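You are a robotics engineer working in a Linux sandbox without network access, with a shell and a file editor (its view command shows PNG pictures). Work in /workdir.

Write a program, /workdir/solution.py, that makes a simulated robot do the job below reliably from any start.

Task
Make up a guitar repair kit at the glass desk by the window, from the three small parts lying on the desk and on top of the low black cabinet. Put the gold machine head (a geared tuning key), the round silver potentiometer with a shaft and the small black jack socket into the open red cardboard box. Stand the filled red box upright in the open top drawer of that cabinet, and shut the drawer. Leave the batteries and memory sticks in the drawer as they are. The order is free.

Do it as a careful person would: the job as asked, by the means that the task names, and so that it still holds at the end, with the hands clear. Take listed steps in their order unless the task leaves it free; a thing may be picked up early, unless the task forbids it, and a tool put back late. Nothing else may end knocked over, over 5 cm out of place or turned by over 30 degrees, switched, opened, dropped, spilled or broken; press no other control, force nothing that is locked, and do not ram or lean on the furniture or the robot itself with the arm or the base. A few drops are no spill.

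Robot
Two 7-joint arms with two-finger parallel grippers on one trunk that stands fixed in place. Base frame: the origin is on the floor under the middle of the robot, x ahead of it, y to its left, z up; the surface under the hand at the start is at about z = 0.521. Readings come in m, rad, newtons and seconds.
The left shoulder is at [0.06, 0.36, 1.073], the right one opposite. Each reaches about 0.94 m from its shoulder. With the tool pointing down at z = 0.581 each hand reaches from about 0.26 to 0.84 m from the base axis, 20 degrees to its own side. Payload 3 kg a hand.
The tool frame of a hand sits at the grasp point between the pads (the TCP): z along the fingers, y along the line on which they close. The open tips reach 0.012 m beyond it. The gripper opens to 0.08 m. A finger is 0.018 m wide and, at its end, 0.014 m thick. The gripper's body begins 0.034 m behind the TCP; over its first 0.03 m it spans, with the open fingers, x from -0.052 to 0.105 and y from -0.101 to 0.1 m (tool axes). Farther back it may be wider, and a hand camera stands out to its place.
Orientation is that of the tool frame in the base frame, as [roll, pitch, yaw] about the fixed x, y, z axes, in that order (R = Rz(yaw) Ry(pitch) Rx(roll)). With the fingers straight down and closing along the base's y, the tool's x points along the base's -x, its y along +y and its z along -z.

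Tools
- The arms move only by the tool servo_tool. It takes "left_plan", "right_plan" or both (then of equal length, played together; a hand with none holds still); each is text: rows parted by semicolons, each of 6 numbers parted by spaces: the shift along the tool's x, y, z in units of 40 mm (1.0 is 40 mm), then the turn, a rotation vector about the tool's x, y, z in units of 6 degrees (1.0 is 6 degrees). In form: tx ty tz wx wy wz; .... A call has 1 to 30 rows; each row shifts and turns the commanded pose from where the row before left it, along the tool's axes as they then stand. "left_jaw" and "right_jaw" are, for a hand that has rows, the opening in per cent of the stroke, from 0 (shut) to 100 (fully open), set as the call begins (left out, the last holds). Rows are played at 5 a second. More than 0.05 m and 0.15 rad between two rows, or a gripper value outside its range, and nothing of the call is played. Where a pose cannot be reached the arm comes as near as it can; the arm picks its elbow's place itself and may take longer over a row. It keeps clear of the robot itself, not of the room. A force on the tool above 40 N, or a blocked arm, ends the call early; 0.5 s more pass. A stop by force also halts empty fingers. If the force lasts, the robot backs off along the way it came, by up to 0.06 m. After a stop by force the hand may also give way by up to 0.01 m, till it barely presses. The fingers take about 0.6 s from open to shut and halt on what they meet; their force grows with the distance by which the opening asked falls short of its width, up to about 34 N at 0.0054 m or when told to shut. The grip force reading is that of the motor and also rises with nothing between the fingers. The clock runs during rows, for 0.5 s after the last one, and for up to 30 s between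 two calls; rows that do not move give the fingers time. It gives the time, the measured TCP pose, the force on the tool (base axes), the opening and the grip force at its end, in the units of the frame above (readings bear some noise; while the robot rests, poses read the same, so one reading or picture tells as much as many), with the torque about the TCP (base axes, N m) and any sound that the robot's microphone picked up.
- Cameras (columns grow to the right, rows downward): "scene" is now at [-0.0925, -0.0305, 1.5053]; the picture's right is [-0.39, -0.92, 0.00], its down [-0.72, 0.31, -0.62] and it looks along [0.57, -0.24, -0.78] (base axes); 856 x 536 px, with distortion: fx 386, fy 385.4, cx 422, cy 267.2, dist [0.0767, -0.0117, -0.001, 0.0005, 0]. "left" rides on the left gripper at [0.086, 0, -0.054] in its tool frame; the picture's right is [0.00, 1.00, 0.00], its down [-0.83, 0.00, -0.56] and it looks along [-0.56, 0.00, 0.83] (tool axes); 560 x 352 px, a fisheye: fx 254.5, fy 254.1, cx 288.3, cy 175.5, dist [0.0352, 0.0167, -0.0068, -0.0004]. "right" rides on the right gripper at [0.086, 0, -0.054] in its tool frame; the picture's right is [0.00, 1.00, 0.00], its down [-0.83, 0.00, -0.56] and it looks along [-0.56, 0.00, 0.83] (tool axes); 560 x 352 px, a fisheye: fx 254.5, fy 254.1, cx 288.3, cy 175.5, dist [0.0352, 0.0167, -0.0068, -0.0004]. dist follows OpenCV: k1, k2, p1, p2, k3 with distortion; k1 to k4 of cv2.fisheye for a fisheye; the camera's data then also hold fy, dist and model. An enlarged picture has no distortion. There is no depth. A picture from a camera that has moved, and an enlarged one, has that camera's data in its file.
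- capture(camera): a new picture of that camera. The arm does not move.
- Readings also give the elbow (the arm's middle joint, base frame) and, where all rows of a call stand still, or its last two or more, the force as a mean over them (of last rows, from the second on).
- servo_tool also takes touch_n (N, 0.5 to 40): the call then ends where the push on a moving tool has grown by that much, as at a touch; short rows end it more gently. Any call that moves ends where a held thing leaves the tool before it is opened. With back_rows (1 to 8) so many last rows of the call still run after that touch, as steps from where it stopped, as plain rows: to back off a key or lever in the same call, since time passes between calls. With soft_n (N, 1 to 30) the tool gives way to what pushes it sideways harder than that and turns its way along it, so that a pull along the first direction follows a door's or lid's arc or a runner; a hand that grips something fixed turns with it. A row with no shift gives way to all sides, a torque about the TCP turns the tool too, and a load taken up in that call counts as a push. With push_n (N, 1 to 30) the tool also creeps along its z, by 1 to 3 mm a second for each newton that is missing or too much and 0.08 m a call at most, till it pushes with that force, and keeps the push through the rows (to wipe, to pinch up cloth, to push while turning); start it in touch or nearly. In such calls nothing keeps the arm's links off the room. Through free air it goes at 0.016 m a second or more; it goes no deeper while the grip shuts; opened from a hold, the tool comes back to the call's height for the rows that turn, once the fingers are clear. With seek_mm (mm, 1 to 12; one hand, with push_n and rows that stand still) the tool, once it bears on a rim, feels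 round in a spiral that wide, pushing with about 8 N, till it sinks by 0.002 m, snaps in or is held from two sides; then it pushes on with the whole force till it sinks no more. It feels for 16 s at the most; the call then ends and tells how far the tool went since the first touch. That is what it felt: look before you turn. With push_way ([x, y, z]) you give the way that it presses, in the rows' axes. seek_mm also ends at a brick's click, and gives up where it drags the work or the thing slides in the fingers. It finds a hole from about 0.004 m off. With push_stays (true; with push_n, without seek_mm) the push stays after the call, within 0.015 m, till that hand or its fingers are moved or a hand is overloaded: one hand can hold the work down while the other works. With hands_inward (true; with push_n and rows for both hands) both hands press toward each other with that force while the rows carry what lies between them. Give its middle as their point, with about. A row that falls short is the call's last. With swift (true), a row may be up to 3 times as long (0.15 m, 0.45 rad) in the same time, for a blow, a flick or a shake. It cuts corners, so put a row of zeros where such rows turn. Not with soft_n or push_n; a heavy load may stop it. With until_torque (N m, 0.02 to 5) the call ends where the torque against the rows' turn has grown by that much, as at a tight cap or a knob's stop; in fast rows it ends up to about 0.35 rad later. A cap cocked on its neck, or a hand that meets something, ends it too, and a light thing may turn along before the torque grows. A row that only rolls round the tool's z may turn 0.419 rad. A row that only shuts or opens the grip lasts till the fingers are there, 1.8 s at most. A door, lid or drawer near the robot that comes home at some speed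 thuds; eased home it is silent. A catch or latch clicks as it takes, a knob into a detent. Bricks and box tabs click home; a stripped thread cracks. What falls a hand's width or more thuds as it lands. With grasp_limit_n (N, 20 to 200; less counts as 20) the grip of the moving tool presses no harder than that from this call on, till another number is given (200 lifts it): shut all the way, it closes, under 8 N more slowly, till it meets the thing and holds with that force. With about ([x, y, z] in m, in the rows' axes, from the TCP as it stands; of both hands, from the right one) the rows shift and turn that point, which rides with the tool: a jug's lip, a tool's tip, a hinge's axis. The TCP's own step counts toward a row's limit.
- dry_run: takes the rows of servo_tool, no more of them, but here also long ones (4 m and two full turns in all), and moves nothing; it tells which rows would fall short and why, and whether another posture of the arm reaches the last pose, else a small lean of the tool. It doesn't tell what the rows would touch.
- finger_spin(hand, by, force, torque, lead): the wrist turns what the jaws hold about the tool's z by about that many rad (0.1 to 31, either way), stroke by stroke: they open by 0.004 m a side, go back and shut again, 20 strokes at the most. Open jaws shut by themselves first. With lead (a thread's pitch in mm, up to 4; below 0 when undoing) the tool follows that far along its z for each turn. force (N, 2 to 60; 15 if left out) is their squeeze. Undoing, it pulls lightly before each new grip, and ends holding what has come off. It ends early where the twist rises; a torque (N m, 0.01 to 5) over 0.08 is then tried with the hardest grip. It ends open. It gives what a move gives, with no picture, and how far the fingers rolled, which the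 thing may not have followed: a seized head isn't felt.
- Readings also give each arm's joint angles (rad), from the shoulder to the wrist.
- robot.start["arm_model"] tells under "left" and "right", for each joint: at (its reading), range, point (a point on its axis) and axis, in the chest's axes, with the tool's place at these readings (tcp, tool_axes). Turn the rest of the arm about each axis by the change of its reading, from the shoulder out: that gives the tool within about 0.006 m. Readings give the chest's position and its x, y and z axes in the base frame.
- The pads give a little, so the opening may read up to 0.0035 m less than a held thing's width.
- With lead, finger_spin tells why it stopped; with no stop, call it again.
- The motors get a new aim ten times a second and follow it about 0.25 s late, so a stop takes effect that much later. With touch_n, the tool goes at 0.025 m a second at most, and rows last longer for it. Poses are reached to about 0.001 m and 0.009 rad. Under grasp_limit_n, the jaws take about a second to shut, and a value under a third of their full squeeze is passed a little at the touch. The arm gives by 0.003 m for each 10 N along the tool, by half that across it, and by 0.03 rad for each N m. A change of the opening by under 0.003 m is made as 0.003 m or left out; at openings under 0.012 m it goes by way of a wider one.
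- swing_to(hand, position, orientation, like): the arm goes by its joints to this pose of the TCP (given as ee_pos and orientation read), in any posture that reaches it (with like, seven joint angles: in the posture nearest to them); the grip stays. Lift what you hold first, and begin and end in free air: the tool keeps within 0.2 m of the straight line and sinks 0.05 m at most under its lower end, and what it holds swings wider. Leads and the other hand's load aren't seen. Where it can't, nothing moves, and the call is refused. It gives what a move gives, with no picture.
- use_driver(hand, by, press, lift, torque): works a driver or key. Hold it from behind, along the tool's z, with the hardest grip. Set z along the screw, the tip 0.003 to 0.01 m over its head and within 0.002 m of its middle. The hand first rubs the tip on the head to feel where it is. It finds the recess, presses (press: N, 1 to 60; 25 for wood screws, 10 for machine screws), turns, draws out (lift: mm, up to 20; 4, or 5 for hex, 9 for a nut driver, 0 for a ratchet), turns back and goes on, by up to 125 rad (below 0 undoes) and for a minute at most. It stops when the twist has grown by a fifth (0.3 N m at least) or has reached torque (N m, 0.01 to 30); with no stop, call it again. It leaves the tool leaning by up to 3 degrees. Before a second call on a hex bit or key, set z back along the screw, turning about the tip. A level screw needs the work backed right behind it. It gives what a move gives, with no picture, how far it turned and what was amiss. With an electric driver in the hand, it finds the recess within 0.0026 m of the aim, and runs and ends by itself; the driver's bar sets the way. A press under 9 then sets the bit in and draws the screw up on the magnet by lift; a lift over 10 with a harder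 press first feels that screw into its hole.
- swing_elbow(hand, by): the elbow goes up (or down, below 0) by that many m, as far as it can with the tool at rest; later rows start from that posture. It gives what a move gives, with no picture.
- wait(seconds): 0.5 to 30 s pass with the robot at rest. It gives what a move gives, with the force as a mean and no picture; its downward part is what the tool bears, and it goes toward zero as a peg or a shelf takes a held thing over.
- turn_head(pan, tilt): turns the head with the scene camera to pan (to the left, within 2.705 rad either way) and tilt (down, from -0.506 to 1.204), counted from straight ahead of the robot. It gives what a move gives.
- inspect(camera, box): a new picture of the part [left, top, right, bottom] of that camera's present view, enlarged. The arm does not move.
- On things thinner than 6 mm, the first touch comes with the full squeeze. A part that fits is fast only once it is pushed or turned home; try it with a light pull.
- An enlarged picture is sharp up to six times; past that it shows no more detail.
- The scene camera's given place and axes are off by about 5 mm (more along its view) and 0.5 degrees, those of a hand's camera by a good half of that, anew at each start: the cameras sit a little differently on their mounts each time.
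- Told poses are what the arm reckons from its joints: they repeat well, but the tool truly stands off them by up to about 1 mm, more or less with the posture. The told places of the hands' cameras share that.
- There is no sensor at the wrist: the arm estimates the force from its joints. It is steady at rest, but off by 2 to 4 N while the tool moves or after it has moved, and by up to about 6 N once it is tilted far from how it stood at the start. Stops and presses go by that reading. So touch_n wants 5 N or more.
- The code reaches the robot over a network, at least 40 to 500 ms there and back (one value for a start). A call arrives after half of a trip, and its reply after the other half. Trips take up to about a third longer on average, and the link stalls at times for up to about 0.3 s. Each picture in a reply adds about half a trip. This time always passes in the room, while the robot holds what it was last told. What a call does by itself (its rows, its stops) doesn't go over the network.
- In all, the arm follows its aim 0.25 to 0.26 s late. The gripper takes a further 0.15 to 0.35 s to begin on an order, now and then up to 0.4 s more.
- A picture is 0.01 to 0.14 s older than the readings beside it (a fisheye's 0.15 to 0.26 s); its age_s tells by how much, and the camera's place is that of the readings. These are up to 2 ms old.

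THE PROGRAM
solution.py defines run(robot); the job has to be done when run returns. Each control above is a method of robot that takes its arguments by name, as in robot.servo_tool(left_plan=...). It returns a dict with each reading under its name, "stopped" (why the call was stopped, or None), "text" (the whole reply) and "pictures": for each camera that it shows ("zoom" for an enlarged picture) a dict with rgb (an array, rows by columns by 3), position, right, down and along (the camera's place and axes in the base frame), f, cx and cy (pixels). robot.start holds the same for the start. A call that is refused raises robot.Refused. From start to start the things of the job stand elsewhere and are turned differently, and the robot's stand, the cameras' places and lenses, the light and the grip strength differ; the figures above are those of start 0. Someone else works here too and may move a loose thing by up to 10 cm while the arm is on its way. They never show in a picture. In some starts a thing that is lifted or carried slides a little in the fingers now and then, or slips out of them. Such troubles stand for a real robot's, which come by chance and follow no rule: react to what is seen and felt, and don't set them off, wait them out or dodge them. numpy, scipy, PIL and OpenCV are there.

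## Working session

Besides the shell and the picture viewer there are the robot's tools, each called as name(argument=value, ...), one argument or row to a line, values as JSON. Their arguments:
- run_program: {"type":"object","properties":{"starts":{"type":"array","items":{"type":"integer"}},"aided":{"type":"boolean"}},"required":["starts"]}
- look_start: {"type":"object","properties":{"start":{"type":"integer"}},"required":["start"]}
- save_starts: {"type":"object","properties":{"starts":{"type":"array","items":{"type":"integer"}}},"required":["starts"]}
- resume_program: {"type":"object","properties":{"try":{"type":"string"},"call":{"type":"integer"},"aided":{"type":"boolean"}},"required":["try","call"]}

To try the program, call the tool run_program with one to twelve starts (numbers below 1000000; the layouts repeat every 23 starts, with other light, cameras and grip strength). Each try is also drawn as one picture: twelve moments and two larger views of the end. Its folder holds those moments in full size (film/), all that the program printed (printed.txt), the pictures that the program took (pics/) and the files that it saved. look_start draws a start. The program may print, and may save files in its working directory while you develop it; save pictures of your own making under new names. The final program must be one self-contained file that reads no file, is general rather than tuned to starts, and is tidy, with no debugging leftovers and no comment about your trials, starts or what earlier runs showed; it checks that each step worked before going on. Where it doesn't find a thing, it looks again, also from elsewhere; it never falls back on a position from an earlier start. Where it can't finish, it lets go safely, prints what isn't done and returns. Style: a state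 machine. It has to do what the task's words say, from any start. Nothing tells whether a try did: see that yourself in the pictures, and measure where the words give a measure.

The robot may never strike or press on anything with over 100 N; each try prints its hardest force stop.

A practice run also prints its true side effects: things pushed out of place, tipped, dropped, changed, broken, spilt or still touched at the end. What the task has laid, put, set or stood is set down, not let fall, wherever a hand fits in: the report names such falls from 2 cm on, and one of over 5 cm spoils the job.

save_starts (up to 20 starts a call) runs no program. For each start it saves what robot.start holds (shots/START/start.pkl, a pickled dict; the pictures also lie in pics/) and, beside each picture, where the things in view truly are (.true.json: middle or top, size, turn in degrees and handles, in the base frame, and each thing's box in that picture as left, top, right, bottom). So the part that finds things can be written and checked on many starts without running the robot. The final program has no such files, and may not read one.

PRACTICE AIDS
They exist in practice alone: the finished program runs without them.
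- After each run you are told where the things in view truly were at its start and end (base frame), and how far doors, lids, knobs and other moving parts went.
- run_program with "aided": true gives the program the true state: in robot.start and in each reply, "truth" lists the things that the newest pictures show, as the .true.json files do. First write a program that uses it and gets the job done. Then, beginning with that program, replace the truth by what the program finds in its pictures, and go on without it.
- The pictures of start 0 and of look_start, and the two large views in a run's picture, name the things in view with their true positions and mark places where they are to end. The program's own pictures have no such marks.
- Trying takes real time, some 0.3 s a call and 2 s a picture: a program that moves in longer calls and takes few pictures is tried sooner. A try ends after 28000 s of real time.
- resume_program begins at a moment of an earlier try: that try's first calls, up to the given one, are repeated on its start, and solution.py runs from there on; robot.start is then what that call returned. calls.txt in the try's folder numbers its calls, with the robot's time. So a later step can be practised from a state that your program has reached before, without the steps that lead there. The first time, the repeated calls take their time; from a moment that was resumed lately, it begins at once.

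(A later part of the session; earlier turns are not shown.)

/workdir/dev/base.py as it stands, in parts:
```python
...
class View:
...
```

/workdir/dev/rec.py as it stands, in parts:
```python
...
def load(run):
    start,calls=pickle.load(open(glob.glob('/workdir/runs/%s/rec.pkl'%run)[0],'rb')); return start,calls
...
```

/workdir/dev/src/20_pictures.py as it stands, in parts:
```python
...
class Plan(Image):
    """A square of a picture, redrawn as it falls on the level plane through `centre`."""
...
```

run_program(
  starts=[136,137,138,139,140,141,142,143,144,145,146,147],
)

```text
start 136: the program ran to its end; ended at 358 s after 193 calls; force stops 0; side effects: none; picture: runs/041_start136/film.png
truly, at the start (base frame, m): spare machine head middle [0.82, -0.509, 0.708], turned -60.0 degrees; tea box middle [0.716, -0.237, 0.789], turned -177.0 degrees; two hundred fifty k potentiometer middle [0.745, 0.062, 0.765], turned 122.0 degrees; jack socket middle [0.845, 0.047, 0.758], turned -141.0 degrees; vcab top [0.629, -0.538, 0.521], turned -90.0 degrees; vase cabinet top drawer middle [0.57, -0.538, 0.563], slid to 0.3 (shut 0.0, open 0.328)
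truly, at the end (base frame, m): spare machine head middle [0.87, -0.534, 0.554], turned 85.0 degrees; tea box middle [0.867, -0.535, 0.56], turned 0.0 degrees; vase cabinet top drawer middle [0.87, -0.538, 0.563], slid to -0.0 (shut 0.0, open 0.328)
truly, parts that move: vase cabinet top drawer slides from 0 (shut) to 328 (open) mm: 300 at the start, -0 to 300 on the way, -0 at the end; printer power button slides from 0 (shut) to 2 (open) mm: -0 at the start, -0 to -0 on the way, -0 at the end; desk lamp switch turns from -7 (shut) to 7 (open) degrees: 7 at the start, 7 to 7 on the way, 7 at the end; outer tower top drawer slides from 0 (shut) to 296 (open) mm: 0 at the start, 0 to 0 on the way, 0 at the end; desk lamp arm turns from -25 (shut) to 20 (open) degrees: -0 at the start, -0 to -0 on the way, -0 at the end; inner tower top drawer slides from 0 (shut) to 296 (open) mm: 0 at the start, 0 to 0 on the way, 0 at the end; vase cabinet middle drawer slides from 0 (shut) to 328 (open) mm: 0 at the start, 0 to 0 on the way, 0 at the end; vase cabinet lock turns from 0 (shut) to 90 (open) degrees: 0 at the start, 0 to 0 on the way, 0 at the end
pick_part: the fingers missed the jack socket
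The kit is in the drawer and the drawer is shut.

start 137: the program ran to its end; ended at 355 s after 164 calls; force stops 0; side effects: none; picture: runs/041_start137/film.png
truly, at the start (base frame, m): spare machine head middle [0.702, 0.766, 0.708], turned 65.0 degrees; tea box middle [0.363, 0.852, 0.789], turned -121.0 degrees; vcab top [0.472, 0.559, 0.521], turned -45.0 degrees; vase cabinet top drawer middle [0.43, 0.518, 0.563], slid to 0.3 (shut 0.0, open 0.328); printer power button middle [0.832, 0.365, 1.055], slid to -0.0 (shut 0.0, open 0.002)
truly, at the end (base frame, m): spare machine head middle [0.626, 0.726, 0.543], turned -145.0 degrees; vase cabinet top drawer middle [0.642, 0.73, 0.563], slid to -0.0 (shut 0.0, open 0.328)
truly, parts that move: vase cabinet top drawer slides from 0 (shut) to 328 (open) mm: 300 at the start, -0 to 300 on the way, -0 at the end; printer power button slides from 0 (shut) to 2 (open) mm: -0 at the start, -0 to -0 on the way, -0 at the end; desk lamp switch turns from -7 (shut) to 7 (open) degrees: 7 at the start, 7 to 7 on the way, 7 at the end; desk lamp arm turns from -25 (shut) to 20 (open) degrees: -0 at the start, -0 to -0 on the way, -0 at the end; vase cabinet lock turns from 0 (shut) to 90 (open) degrees: -0 at the start, -0 to -0 on the way, 0 at the end; vase cabinet middle drawer slides from 0 (shut) to 328 (open) mm: 0 at the start, 0 to 0 on the way, 0 at the end; outer tower top drawer slides from 0 (shut) to 296 (open) mm: 0 at the start, 0 to 0 on the way, 0 at the end; inner tower top drawer slides from 0 (shut) to 296 (open) mm: 0 at the start, 0 to 0 on the way, 0 at the end
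The kit is in the drawer and the drawer is shut.

start 138: the program ran to its end; ended at 357 s after 192 calls; force stops 0; side effects: none; picture: runs/041_start138/film.png
truly, at the start (base frame, m): spare machine head middle [0.767, -0.546, 0.708], turned 86.0 degrees; tea box middle [0.699, -0.05, 0.789], turned -157.0 degrees; two hundred fifty k potentiometer middle [0.62, 0.28, 0.765], turned 68.0 degrees; jack socket middle [0.756, 0.09, 0.758], turned -72.0 degrees; vcab top [0.579, -0.488, 0.521], turned -90.0 degrees; vase cabinet top drawer middle [0.52, -0.488, 0.563], slid to 0.3 (shut 0.0, open 0.328)
truly, at the end (base frame, m): spare machine head middle [0.804, -0.507, 0.542], turned 94.0 degrees; tea box middle [0.81, -0.489, 0.56], turned 180.0 degrees; vase cabinet top drawer middle [0.82, -0.488, 0.563], slid to -0.0 (shut 0.0, open 0.328); computer mouse middle [0.305, 0.675, 0.675], turned 20.0 degrees
truly, parts that move: vase cabinet top drawer slides from 0 (shut) to 328 (open) mm: 300 at the start, -0 to 300 on the way, -0 at the end; desk lamp arm turns from -25 (shut) to 20 (open) degrees: -0 at the start, -0 to -0 on the way, -0 at the end; desk lamp switch turns from -7 (shut) to 7 (open) degrees: 7 at the start, 7 to 7 on the way, 7 at the end; inner tower top drawer slides from 0 (shut) to 296 (open) mm: 0 at the start, 0 to 0 on the way, 0 at the end; outer tower top drawer slides from 0 (shut) to 296 (open) mm: 0 at the start, 0 to 0 on the way, 0 at the end; printer power button slides from 0 (shut) to 2 (open) mm: -0 at the start, -0 to -0 on the way, -0 at the end; vase cabinet middle drawer slides from 0 (shut) to 328 (open) mm: 0 at the start, 0 to 0 on the way, 0 at the end; laminator heat knob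 turns from 0 (shut) to 270 (open) degrees: 0 at the start, 0 to 0 on the way, 0 at the end
put_part: the jack socket slipped from the fingers
The kit is in the drawer and the drawer is shut.

start 139: the program ran to its end; ended at 316 s after 147 calls; force stops 0; side effects: none; picture: runs/041_start139/film.png
truly, at the start (base frame, m): spare machine head middle [0.772, -0.51, 0.708], turned -148.0 degrees; tea box middle [0.748, 0.092, 0.789], turned -52.0 degrees; two hundred fifty k potentiometer middle [0.706, 0.266, 0.765], turned 41.0 degrees; jack socket middle [0.666, 0.321, 0.758], turned 126.0 degrees; vcab top [0.579, -0.388, 0.521], turned -90.0 degrees; vase cabinet top drawer middle [0.52, -0.388, 0.563], slid to 0.3 (shut 0.0, open 0.328); desk lamp arm middle [0.913, 0.139, 1.136], turned to -0.0 degrees (shut -25.0, open 20.0); desk lamp switch middle [0.871, 0.014, 0.791], turned to 7.0 degrees (shut -7.0, open 7.0)
truly, at the end (base frame, m): spare machine head middle [0.795, -0.378, 0.556], turned -116.0 degrees; tea box middle [0.813, -0.381, 0.56], turned -180.0 degrees; vase cabinet top drawer middle [0.82, -0.388, 0.563], slid to -0.0 (shut 0.0, open 0.328); printer power button middle [0.697, -0.78, 1.055], slid to -0.0 (shut 0.0, open 0.002); computer mouse middle [0.305, 0.775, 0.675], turned 20.0 degrees
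truly, parts that move: vase cabinet top drawer slides from 0 (shut) to 328 (open) mm: 300 at the start, -0 to 300 on the way, -0 at the end; desk lamp arm turns from -25 (shut) to 20 (open) degrees: -0 at the start, -0 to -0 on the way, -0 at the end; desk lamp switch turns from -7 (shut) to 7 (open) degrees: 7 at the start, 7 to 7 on the way, 7 at the end; printer power button slides from 0 (shut) to 2 (open) mm: -0 at the start, -0 to -0 on the way, -0 at the end; outer tower top drawer slides from 0 (shut) to 296 (open) mm: 0 at the start, 0 to 0 on the way, 0 at the end; inner tower top drawer slides from 0 (shut) to 296 (open) mm: 0 at the start, 0 to 0 on the way, 0 at the end; laminator heat knob turns from 0 (shut) to 270 (open) degrees: 0 at the start, 0 to 0 on the way, 0 at the end; vase cabinet middle drawer slides from 0 (shut) to 328 (open) mm: 0 at the start, 0 to 0 on the way, 0 at the end
The kit is in the drawer and the drawer is shut.

start 140: the program ran to its end; ended at 398 s after 182 calls; force stops 0; side effects: none; picture: runs/041_start140/film.png
truly, at the start (base frame, m): spare machine head middle [0.878, -0.257, 0.708], turned -10.0 degrees; tea box middle [0.836, 0.089, 0.789], turned -50.0 degrees; two hundred fifty k potentiometer middle [0.879, 0.366, 0.765], turned 67.0 degrees; jack socket middle [0.849, 0.262, 0.758], turned 162.0 degrees; vcab top [0.729, -0.338, 0.521], turned -90.0 degrees; vase cabinet top drawer middle [0.67, -0.338, 0.563], slid to 0.3 (shut 0.0, open 0.328)
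truly, at the end (base frame, m): spare machine head middle [0.961, -0.334, 0.554], turned 87.0 degrees; tea box middle [0.963, -0.332, 0.56], turned 180.0 degrees; vase cabinet top drawer middle [0.97, -0.338, 0.563], slid to -0.0 (shut 0.0, open 0.328)
truly, parts that move: vase cabinet top drawer slides from 0 (shut) to 328 (open) mm: 300 at the start, -0 to 300 on the way, -0 at the end; desk lamp arm turns from -25 (shut) to 20 (open) degrees: -0 at the start, -0 to -0 on the way, -0 at the end; desk lamp switch turns from -7 (shut) to 7 (open) degrees: 7 at the start, 7 to 7 on the way, 7 at the end; outer tower top drawer slides from 0 (shut) to 296 (open) mm: 0 at the start, 0 to 0 on the way, 0 at the end; inner tower top drawer slides from 0 (shut) to 296 (open) mm: 0 at the start, 0 to 0 on the way, 0 at the end; printer copy button slides from 0 (shut) to 2 (open) mm: -0 at the start, -0 to -0 on the way, -0 at the end; printer paper cassette slides from 0 (shut) to 268 (open) mm: 0 at the start, 0 to 0 on the way, 0 at the end; vase cabinet middle drawer slides from 0 (shut) to 328 (open) mm: 0 at the start, 0 to 0 on the way, 0 at the end
pick_part: the fingers missed the jack socket
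The kit is in the drawer and the drawer is shut.

start 141: the program ran to its end; ended at 290 s after 156 calls; force stops 0; side effects: none; picture: runs/041_start141/film.png
truly, at the start (base frame, m): spare machine head middle [0.794, -0.431, 0.708], turned 180.0 degrees; tea box middle [0.71, -0.109, 0.789], turned -107.0 degrees; two hundred fifty k potentiometer middle [0.578, 0.347, 0.765], turned 89.0 degrees; jack socket middle [0.835, 0.331, 0.758], turned 144.0 degrees; vcab top [0.579, -0.438, 0.521], turned -90.0 degrees; vase cabinet top drawer middle [0.52, -0.438, 0.563], slid to 0.3 (shut 0.0, open 0.328); desk lamp arm middle [0.913, 0.089, 1.136], turned to -0.0 degrees (shut -25.0, open 20.0); desk lamp switch middle [0.871, -0.036, 0.791], turned to 7.0 degrees (shut -7.0, open 7.0); desk lamp middle [0.913, -0.036, 0.933], turned 0.0 degrees
truly, at the end (base frame, m): spare machine head middle [0.82, -0.452, 0.542], turned 77.0 degrees; tea box middle [0.81, -0.437, 0.56], turned -179.0 degrees; vase cabinet top drawer middle [0.82, -0.438, 0.563], slid to -0.0 (shut 0.0, open 0.328); printer power button middle [0.697, -0.83, 1.055], slid to -0.0 (shut 0.0, open 0.002); computer mouse middle [0.305, 0.725, 0.675], turned 20.0 degrees
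truly, parts that move: vase cabinet top drawer slides from 0 (shut) to 328 (open) mm: 300 at the start, -0 to 300 on the way, -0 at the end; desk lamp arm turns from -25 (shut) to 20 (open) degrees: -0 at the start, -0 to -0 on the way, -0 at the end; desk lamp switch turns from -7 (shut) to 7 (open) degrees: 7 at the start, 7 to 7 on the way, 7 at the end; printer power button slides from 0 (shut) to 2 (open) mm: -0 at the start, -0 to -0 on the way, -0 at the end; outer tower top drawer slides from 0 (shut) to 296 (open) mm: 0 at the start, 0 to 0 on the way, 0 at the end; monitor power button slides from 0 (shut) to 2 (open) mm: -0 at the start, -0 to -0 on the way, -0 at the end; inner tower top drawer slides from 0 (shut) to 296 (open) mm: 0 at the start, 0 to 0 on the way, 0 at the end; vase cabinet middle drawer slides from 0 (shut) to 328 (open) mm: 0 at the start, 0 to 0 on the way, 0 at the end
The kit is in the drawer and the drawer is shut.

start 142: the program ran to its end; ended at 267 s after 126 calls; force stops 0; side effects: none; picture: runs/041_start142/film.png
truly, at the start (base frame, m): spare machine head middle [0.779, -0.347, 0.708], turned -7.0 degrees; tea box middle [0.59, 0.207, 0.789], turned 155.0 degrees; two hundred fifty k potentiometer middle [0.774, 0.143, 0.765], turned 85.0 degrees; jack socket middle [0.697, 0.289, 0.758], turned -39.0 degrees; vcab top [0.579, -0.388, 0.521], turned -90.0 degrees; vase cabinet top drawer middle [0.52, -0.388, 0.563], slid to 0.3 (shut 0.0, open 0.328); desk lamp arm middle [0.913, 0.139, 1.136], turned to -0.0 degrees (shut -25.0, open 20.0); printer power button middle [0.697, -0.78, 1.055], slid to -0.0 (shut 0.0, open 0.002)
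truly, at the end (base frame, m): spare machine head middle [0.804, -0.404, 0.543], turned -61.0 degrees; tea box middle [0.816, -0.386, 0.56], turned 0.0 degrees; vase cabinet top drawer middle [0.82, -0.388, 0.563], slid to -0.0 (shut 0.0, open 0.328); printer power button middle [0.697, -0.78, 1.055], slid to -0.0 (shut 0.0, open 0.002)
truly, parts that move: vase cabinet top drawer slides from 0 (shut) to 328 (open) mm: 300 at the start, -0 to 300 on the way, -0 at the end; desk lamp arm turns from -25 (shut) to 20 (open) degrees: -0 at the start, -0 to -0 on the way, -0 at the end; printer power button slides from 0 (shut) to 2 (open) mm: -0 at the start, -0 to -0 on the way, -0 at the end; desk lamp switch turns from -7 (shut) to 7 (open) degrees: 7 at the start, 7 to 7 on the way, 7 at the end; inner tower top drawer slides from 0 (shut) to 296 (open) mm: 0 at the start, 0 to 0 on the way, 0 at the end; outer tower top drawer slides from 0 (shut) to 296 (open) mm: 0 at the start, 0 to 0 on the way, 0 at the end; vase cabinet middle drawer slides from 0 (shut) to 328 (open) mm: 0 at the start, 0 to 0 on the way, 0 at the end; vase cabinet lock turns from 0 (shut) to 90 (open) degrees: -0 at the start, -0 to -0 on the way, 0 at the end
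The kit is in the drawer and the drawer is shut.

start 143: the program ran to its end; ended at 365 s after 197 calls; force stops 0; side effects: none; picture: runs/041_start143/film.png
truly, at the start (base frame, m): spare machine head middle [0.896, -0.646, 0.708], turned 130.0 degrees; tea box middle [0.565, -0.045, 0.789], turned 91.0 degrees; two hundred fifty k potentiometer middle [0.712, 0.16, 0.765], turned 123.0 degrees; jack socket middle [0.837, 0.12, 0.758], turned -78.0 degrees; vcab top [0.579, -0.488, 0.521], turned -90.0 degrees; vase cabinet top drawer middle [0.52, -0.488, 0.563], slid to 0.3 (shut 0.0, open 0.328); desk lamp arm middle [0.913, 0.039, 1.136], turned to -0.0 degrees (shut -25.0, open 20.0)
truly, at the end (base frame, m): spare machine head middle [0.835, -0.482, 0.554], turned 76.0 degrees; tea box middle [0.814, -0.492, 0.56], turned 0.0 degrees; vase cabinet top drawer middle [0.82, -0.488, 0.563], slid to -0.0 (shut 0.0, open 0.328)
truly, parts that move: vase cabinet top drawer slides from 0 (shut) to 328 (open) mm: 300 at the start, -0 to 300 on the way, -0 at the end; desk lamp arm turns from -25 (shut) to 20 (open) degrees: -0 at the start, -0 to -0 on the way, -0 at the end; monitor power button slides from 0 (shut) to 2 (open) mm: -0 at the start, -0 to -0 on the way, -0 at the end; printer power button slides from 0 (shut) to 2 (open) mm: -0 at the start, -0 to -0 on the way, -0 at the end; vase cabinet lock turns from 0 (shut) to 90 (open) degrees: -0 at the start, -0 to -0 on the way, 0 at the end; desk lamp switch turns from -7 (shut) to 7 (open) degrees: 7 at the start, 7 to 7 on the way, 7 at the end; inner tower top drawer slides from 0 (shut) to 296 (open) mm: 0 at the start, 0 to 0 on the way, 0 at the end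; outer tower top drawer slides from 0 (shut) to 296 (open) mm: 0 at the start, 0 to 0 on the way, 0 at the end
The kit is in the drawer and the drawer is shut.

start 144: the program ran to its end; ended at 300 s after 158 calls; force stops 0; side effects: none; picture: runs/041_start144/film.png
truly, at the start (base frame, m): spare machine head middle [0.834, -0.634, 0.708], turned 160.0 degrees; tea box middle [0.626, -0.192, 0.789], turned 127.0 degrees; two hundred fifty k potentiometer middle [0.555, 0.22, 0.765], turned -64.0 degrees; jack socket middle [0.772, 0.086, 0.758], turned -166.0 degrees; vcab top [0.579, -0.538, 0.521], turned -90.0 degrees; vase cabinet top drawer middle [0.52, -0.538, 0.563], slid to 0.3 (shut 0.0, open 0.328); desk lamp arm middle [0.913, -0.011, 1.136], turned to -0.0 degrees (shut -25.0, open 20.0)
truly, at the end (base frame, m): spare machine head middle [0.805, -0.514, 0.55], turned -95.0 degrees; tea box middle [0.813, -0.536, 0.56], turned -180.0 degrees; vase cabinet top drawer middle [0.82, -0.538, 0.563], slid to -0.0 (shut 0.0, open 0.328); computer mouse middle [0.305, 0.625, 0.675], turned 20.0 degrees
truly, parts that move: vase cabinet top drawer slides from 0 (shut) to 328 (open) mm: 300 at the start, -0 to 300 on the way, -0 at the end; desk lamp arm turns from -25 (shut) to 20 (open) degrees: -0 at the start, -0 to -0 on the way, -0 at the end; printer power button slides from 0 (shut) to 2 (open) mm: -0 at the start, -0 to -0 on the way, -0 at the end; desk lamp switch turns from -7 (shut) to 7 (open) degrees: 7 at the start, 7 to 7 on the way, 7 at the end; outer tower top drawer slides from 0 (shut) to 296 (open) mm: 0 at the start, 0 to 0 on the way, 0 at the end; inner tower top drawer slides from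 0 (shut) to 296 (open) mm: 0 at the start, 0 to 0 on the way, 0 at the end; printer paper cassette slides from 0 (shut) to 268 (open) mm: 0 at the start, 0 to 0 on the way, 0 at the end; vase cabinet middle drawer slides from 0 (shut) to 328 (open) mm: 0 at the start, 0 to 0 on the way, 0 at the end
The kit is in the drawer and the drawer is shut.

start 145: the program ran to its end; ended at 262 s after 140 calls; force stops 0; side effects: none; picture: runs/041_start145/film.png
truly, at the start (base frame, m): spare machine head middle [0.908, -0.389, 0.708], turned 136.0 degrees; tea box middle [0.698, 0.117, 0.789], turned -47.0 degrees; two hundred fifty k potentiometer middle [0.771, 0.319, 0.765], turned 57.0 degrees; jack socket middle [0.7, 0.269, 0.758], turned -153.0 degrees; vcab top [0.679, -0.388, 0.521], turned -90.0 degrees; vase cabinet top drawer middle [0.62, -0.388, 0.563], slid to 0.3 (shut 0.0, open 0.328); desk lamp arm middle [1.013, 0.139, 1.136], turned to -0.0 degrees (shut -25.0, open 20.0)
truly, at the end (base frame, m): spare machine head middle [0.907, -0.383, 0.554], turned -73.0 degrees; tea box middle [0.908, -0.383, 0.56], turned 1.0 degrees; vase cabinet top drawer middle [0.92, -0.388, 0.563], slid to -0.0 (shut 0.0, open 0.328)
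truly, parts that move: vase cabinet top drawer slides from 0 (shut) to 328 (open) mm: 300 at the start, -0 to 300 on the way, -0 at the end; desk lamp arm turns from -25 (shut) to 20 (open) degrees: -0 at the start, -0 to -0 on the way, -0 at the end; printer power button slides from 0 (shut) to 2 (open) mm: -0 at the start, -0 to -0 on the way, -0 at the end; desk lamp switch turns from -7 (shut) to 7 (open) degrees: 7 at the start, 7 to 7 on the way, 7 at the end; inner tower top drawer slides from 0 (shut) to 296 (open) mm: 0 at the start, 0 to 0 on the way, 0 at the end; outer tower top drawer slides from 0 (shut) to 296 (open) mm: 0 at the start, 0 to 0 on the way, 0 at the end; vase cabinet lock turns from 0 (shut) to 90 (open) degrees: -0 at the start, -0 to -0 on the way, 0 at the end; vase cabinet middle drawer slides from 0 (shut) to 328 (open) mm: 0 at the start, 0 to 0 on the way, 0 at the end
The kit is in the drawer and the drawer is shut.

start 146: the program ran to its end; ended at 292 s after 160 calls; force stops 0; side effects: none; picture: runs/041_start146/film.png
truly, at the start (base frame, m): spare machine head middle [0.918, -0.311, 0.708], turned 13.0 degrees; tea box middle [0.819, 0.026, 0.789], turned -174.0 degrees; two hundred fifty k potentiometer middle [0.787, 0.197, 0.765], turned -44.0 degrees; jack socket middle [0.949, 0.284, 0.758], turned -156.0 degrees; vcab top [0.679, -0.388, 0.521], turned -90.0 degrees; vase cabinet top drawer middle [0.62, -0.388, 0.563], slid to 0.3 (shut 0.0, open 0.328); desk lamp arm middle [1.013, 0.139, 1.136], turned to -0.0 degrees (shut -25.0, open 20.0)
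truly, at the end (base frame, m): spare machine head middle [0.917, -0.408, 0.544], turned -73.0 degrees; tea box middle [0.919, -0.387, 0.56], turned 180.0 degrees; vase cabinet top drawer middle [0.92, -0.388, 0.563], slid to -0.0 (shut 0.0, open 0.328)
truly, parts that move: vase cabinet top drawer slides from 0 (shut) to 328 (open) mm: 300 at the start, -0 to 300 on the way, -0 at the end; desk lamp arm turns from -25 (shut) to 20 (open) degrees: -0 at the start, -0 to -0 on the way, -0 at the end; printer power button slides from 0 (shut) to 2 (open) mm: -0 at the start, -0 to -0 on the way, -0 at the end; desk lamp switch turns from -7 (shut) to 7 (open) degrees: 7 at the start, 7 to 7 on the way, 7 at the end; outer tower top drawer slides from 0 (shut) to 296 (open) mm: 0 at the start, 0 to 0 on the way, 0 at the end; inner tower top drawer slides from 0 (shut) to 296 (open) mm: 0 at the start, 0 to 0 on the way, 0 at the end; vase cabinet lock turns from 0 (shut) to 90 (open) degrees: -0 at the start, -0 to -0 on the way, 0 at the end; vase cabinet middle drawer slides from 0 (shut) to 328 (open) mm: 0 at the start, 0 to 0 on the way, 0 at the end
The kit is in the drawer and the drawer is shut.

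start 147: the program ran to its end; ended at 326 s after 171 calls; force stops 0; side effects: none; picture: runs/041_start147/film.png
truly, at the start (base frame, m): spare machine head middle [0.899, -0.235, 0.708], turned 154.0 degrees; tea box middle [0.736, 0.182, 0.789], turned -140.0 degrees; two hundred fifty k potentiometer middle [0.62, 0.257, 0.765], turned -162.0 degrees; jack socket middle [0.854, 0.29, 0.758], turned -75.0 degrees; vcab top [0.579, -0.388, 0.521], turned -90.0 degrees; vase cabinet top drawer middle [0.52, -0.388, 0.563], slid to 0.3 (shut 0.0, open 0.328); desk lamp arm middle [0.913, 0.139, 1.136], turned to -0.0 degrees (shut -25.0, open 20.0)
truly, at the end (base frame, m): spare machine head middle [0.809, -0.382, 0.554], turned -93.0 degrees; tea box middle [0.817, -0.384, 0.56], turned -180.0 degrees; vase cabinet top drawer middle [0.82, -0.388, 0.563], slid to -0.0 (shut 0.0, open 0.328)
truly, parts that move: vase cabinet top drawer slides from 0 (shut) to 328 (open) mm: 300 at the start, -0 to 300 on the way, -0 at the end; desk lamp arm turns from -25 (shut) to 20 (open) degrees: -0 at the start, -0 to -0 on the way, -0 at the end; printer power button slides from 0 (shut) to 2 (open) mm: -0 at the start, -0 to -0 on the way, -0 at the end; desk lamp switch turns from -7 (shut) to 7 (open) degrees: 7 at the start, 7 to 7 on the way, 7 at the end; inner tower top drawer slides from 0 (shut) to 296 (open) mm: 0 at the start, 0 to 0 on the way, 0 at the end; outer tower top drawer slides from 0 (shut) to 296 (open) mm: 0 at the start, 0 to 0 on the way, 0 at the end; vase cabinet middle drawer slides from 0 (shut) to 328 (open) mm: 0 at the start, 0 to 0 on the way, 0 at the end; vase cabinet lock turns from 0 (shut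) to 90 (open) degrees: 0 at the start, 0 to 0 on the way, 0 at the end
pick_part: the fingers missed the jack socket
The kit is in the drawer and the drawer is shut.
```

```bash
cd /workdir/dev; export OMP_NUM_THREADS=1 OPENBLAS_NUM_THREADS=1; cat ../runs/041_start147/pics/$(ls ../runs/041_start147/pics | grep zoom.json | tail -1); echo; sed -n 1,60p src/20_pictures.py; ls ../runs/041_start147/pics | grep png | tr '\n' ' '
```

```text
{"position": [0.7664, -0.2433, 0.8443], "right": [-0.0779, 0.997, -0.002], "down": [0.6632, 0.0535, 0.7464], "along": [0.7443, 0.0568, -0.6654], "f": 555.4, "cx": 242.3, "cy": 378.3, "age_s": 0.207}
# ---------------------------------------------------------------- pictures

def sample(image, uv):
    """Image values at pixel positions; zero outside."""
    flat = np.clip(uv, -9, 9999).astype(np.float32).reshape(-1, uv.shape[-2], 2)
    return cv2.remap(image, flat, None, cv2.INTER_LINEAR).reshape(uv.shape[:-1] + image.shape[2:])


def smooth(image, sigma):
    return cv2.GaussianBlur(image, (0, 0), sigma) if sigma > 0.3 else image


def redness(rgb):
    r, g, b = np.moveaxis(rgb, -1, 0)
    return np.clip(((r - np.maximum(g, b)) / (r + 15) - 0.25) / 0.15, 0, 1) * (g - b < 0.3 * (r - b))


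def goldness(rgb):
    r, g, b = np.moveaxis(rgb, -1, 0)
    return np.clip(((g - b) / (r + 15) - 0.14) / 0.12, 0, 1) * (r > g)


class Image:
    """Edge measurements on anything that has `rgb`, `valid`, `eye` and `project`."""

    @cached_property
    def tensor(self):
        """Doubled edge direction (two layers) and edge power of each pixel."""
        soft = smooth(255 * (np.float32(self.rgb) / 255) ** 0.7, 1.0)
        gx, gy = cv2.Sobel(soft, -1, 1, 0, scale=0.125), cv2.Sobel(soft, -1, 0, 1, scale=0.125)
        xx, yy, xy = (gx * gx).mean(2), (gy * gy).mean(2), (gx * gy).mean(2)
        return np.dstack([xx - yy, 2 * xy, xx + yy]) * self.valid[..., None]

    @cached_property
    def grain(self):
        return float(np.median(self.tensor[..., 2][self.valid])) if self.valid.any() else 1.0

    @cached_property
    def edges(self):
        """Edge directions, of unit strength on every clear edge whatever its contrast."""
        peak = cv2.dilate(np.ascontiguousarray(self.tensor[..., 2]), np.ones((5, 5), np.uint8))
        return self.tensor[..., :2] / (peak + 0.5 + 4 * self.grain)[..., None]

    @cached_property
    def sharp(self):
        """The tensor, near 1 on strong and crisp edges and near 0 on faint or soft ones."""
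        return self.tensor / (self.tensor[..., 2:] + 6 + 12 * self.grain)

    def strokes(self, points, along):
        """Pixels of edge points, and the doubled directions that `edges` should show there."""
        uv = self.project(points)
        d = unit(self.project(points + 1e-4 * along) - uv)
        return uv, np.stack([d[..., 1] ** 2 - d[..., 0] ** 2, -2 * d[..., 0] * d[..., 1]], -1)

    def support(self, poses, points, along, blur):
        """How well the picture shows each edge point, for each of many poses."""
        uv, wanted = self.strokes(apply(poses, points), along @ np.swapaxes(poses[..., :3, :3], -1, -2))
        return (sample(smooth(self.edges, blur), uv) * wanted).sum(-1)


000_left.png 000_right.png 000_scene.png 010_scene.png 011_zoom.png 014_scene.png 015_zoom.png 017_scene.png 018_zoom.png 020_scene.png 021_zoom.png 022_zoom.png 023_zoom.png 026_scene.png 027_zoom.png 029_scene.png 030_zoom.png 031_zoom.png 041_zoom.png 053_left.png 058_left.png 073_left.png 081_zoom.png 090_left.png 097_left.png 103_zoom.png 112_left.png 119_left.png 134_zoom.png 144_right.png 152_right.png 159_right.png 175_right.png 180_right.png 199_right.png 
```

```bash
cd /workdir/dev; export OMP_NUM_THREADS=1 OPENBLAS_NUM_THREADS=1; cat > missed.py <<'E'
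import sys,glob,json,os,cv2,numpy as np
sys.path.insert(0,'/workdir/dev'); import final_v2 as S
runs={'025_start115':(.756,.09),'025_start120':(.837,.12),'026_start127':(.889,.293),'026_start132':(.866,.27),'041_start136':(.845,.047),'041_start140':(.849,.262),'041_start147':(.854,.29)}
rows=[]
for r,(x,y) in runs.items():
    tiles=[]
    for f in sorted(glob.glob(f'/workdir/runs/{r}/pics/*.json')):
        if 'true' in f or 'scene' in f or '000_' in f: continue
        p=json.load(open(f))
        if p['position'][2]>1.3 or np.hypot(p['position'][0]-x,p['position'][1]-y)>.3: continue
        p['rgb']=cv2.imread(f[:-5]+'.png')[...,::-1].copy()
        pl=S.Plan(S.View(p),np.array([x,y,.758]),.13,.001)
        if pl.valid.mean()<.1: continue
        im=cv2.resize(np.uint8(pl.rgb*pl.valid[...,None])[...,::-1].copy(),(260,260))
        cv2.circle(im,(130,130),25,(0,255,0),1); cv2.putText(im,r[-3:]+' '+os.path.basename(f)[:-5],(3,14),0,.5,(255,255,0),1); tiles.append(im)
        if len(tiles)==5: break
    rows.append(np.hstack(tiles+[np.zeros((260,260,3),np.uint8)]*(5-len(tiles))))
cv2.imwrite('missed.png',cv2.resize(np.vstack(rows),None,fx=.75,fy=.75,interpolation=cv2.INTER_AREA))
E
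python missed.py
```

```text
(no output)
```

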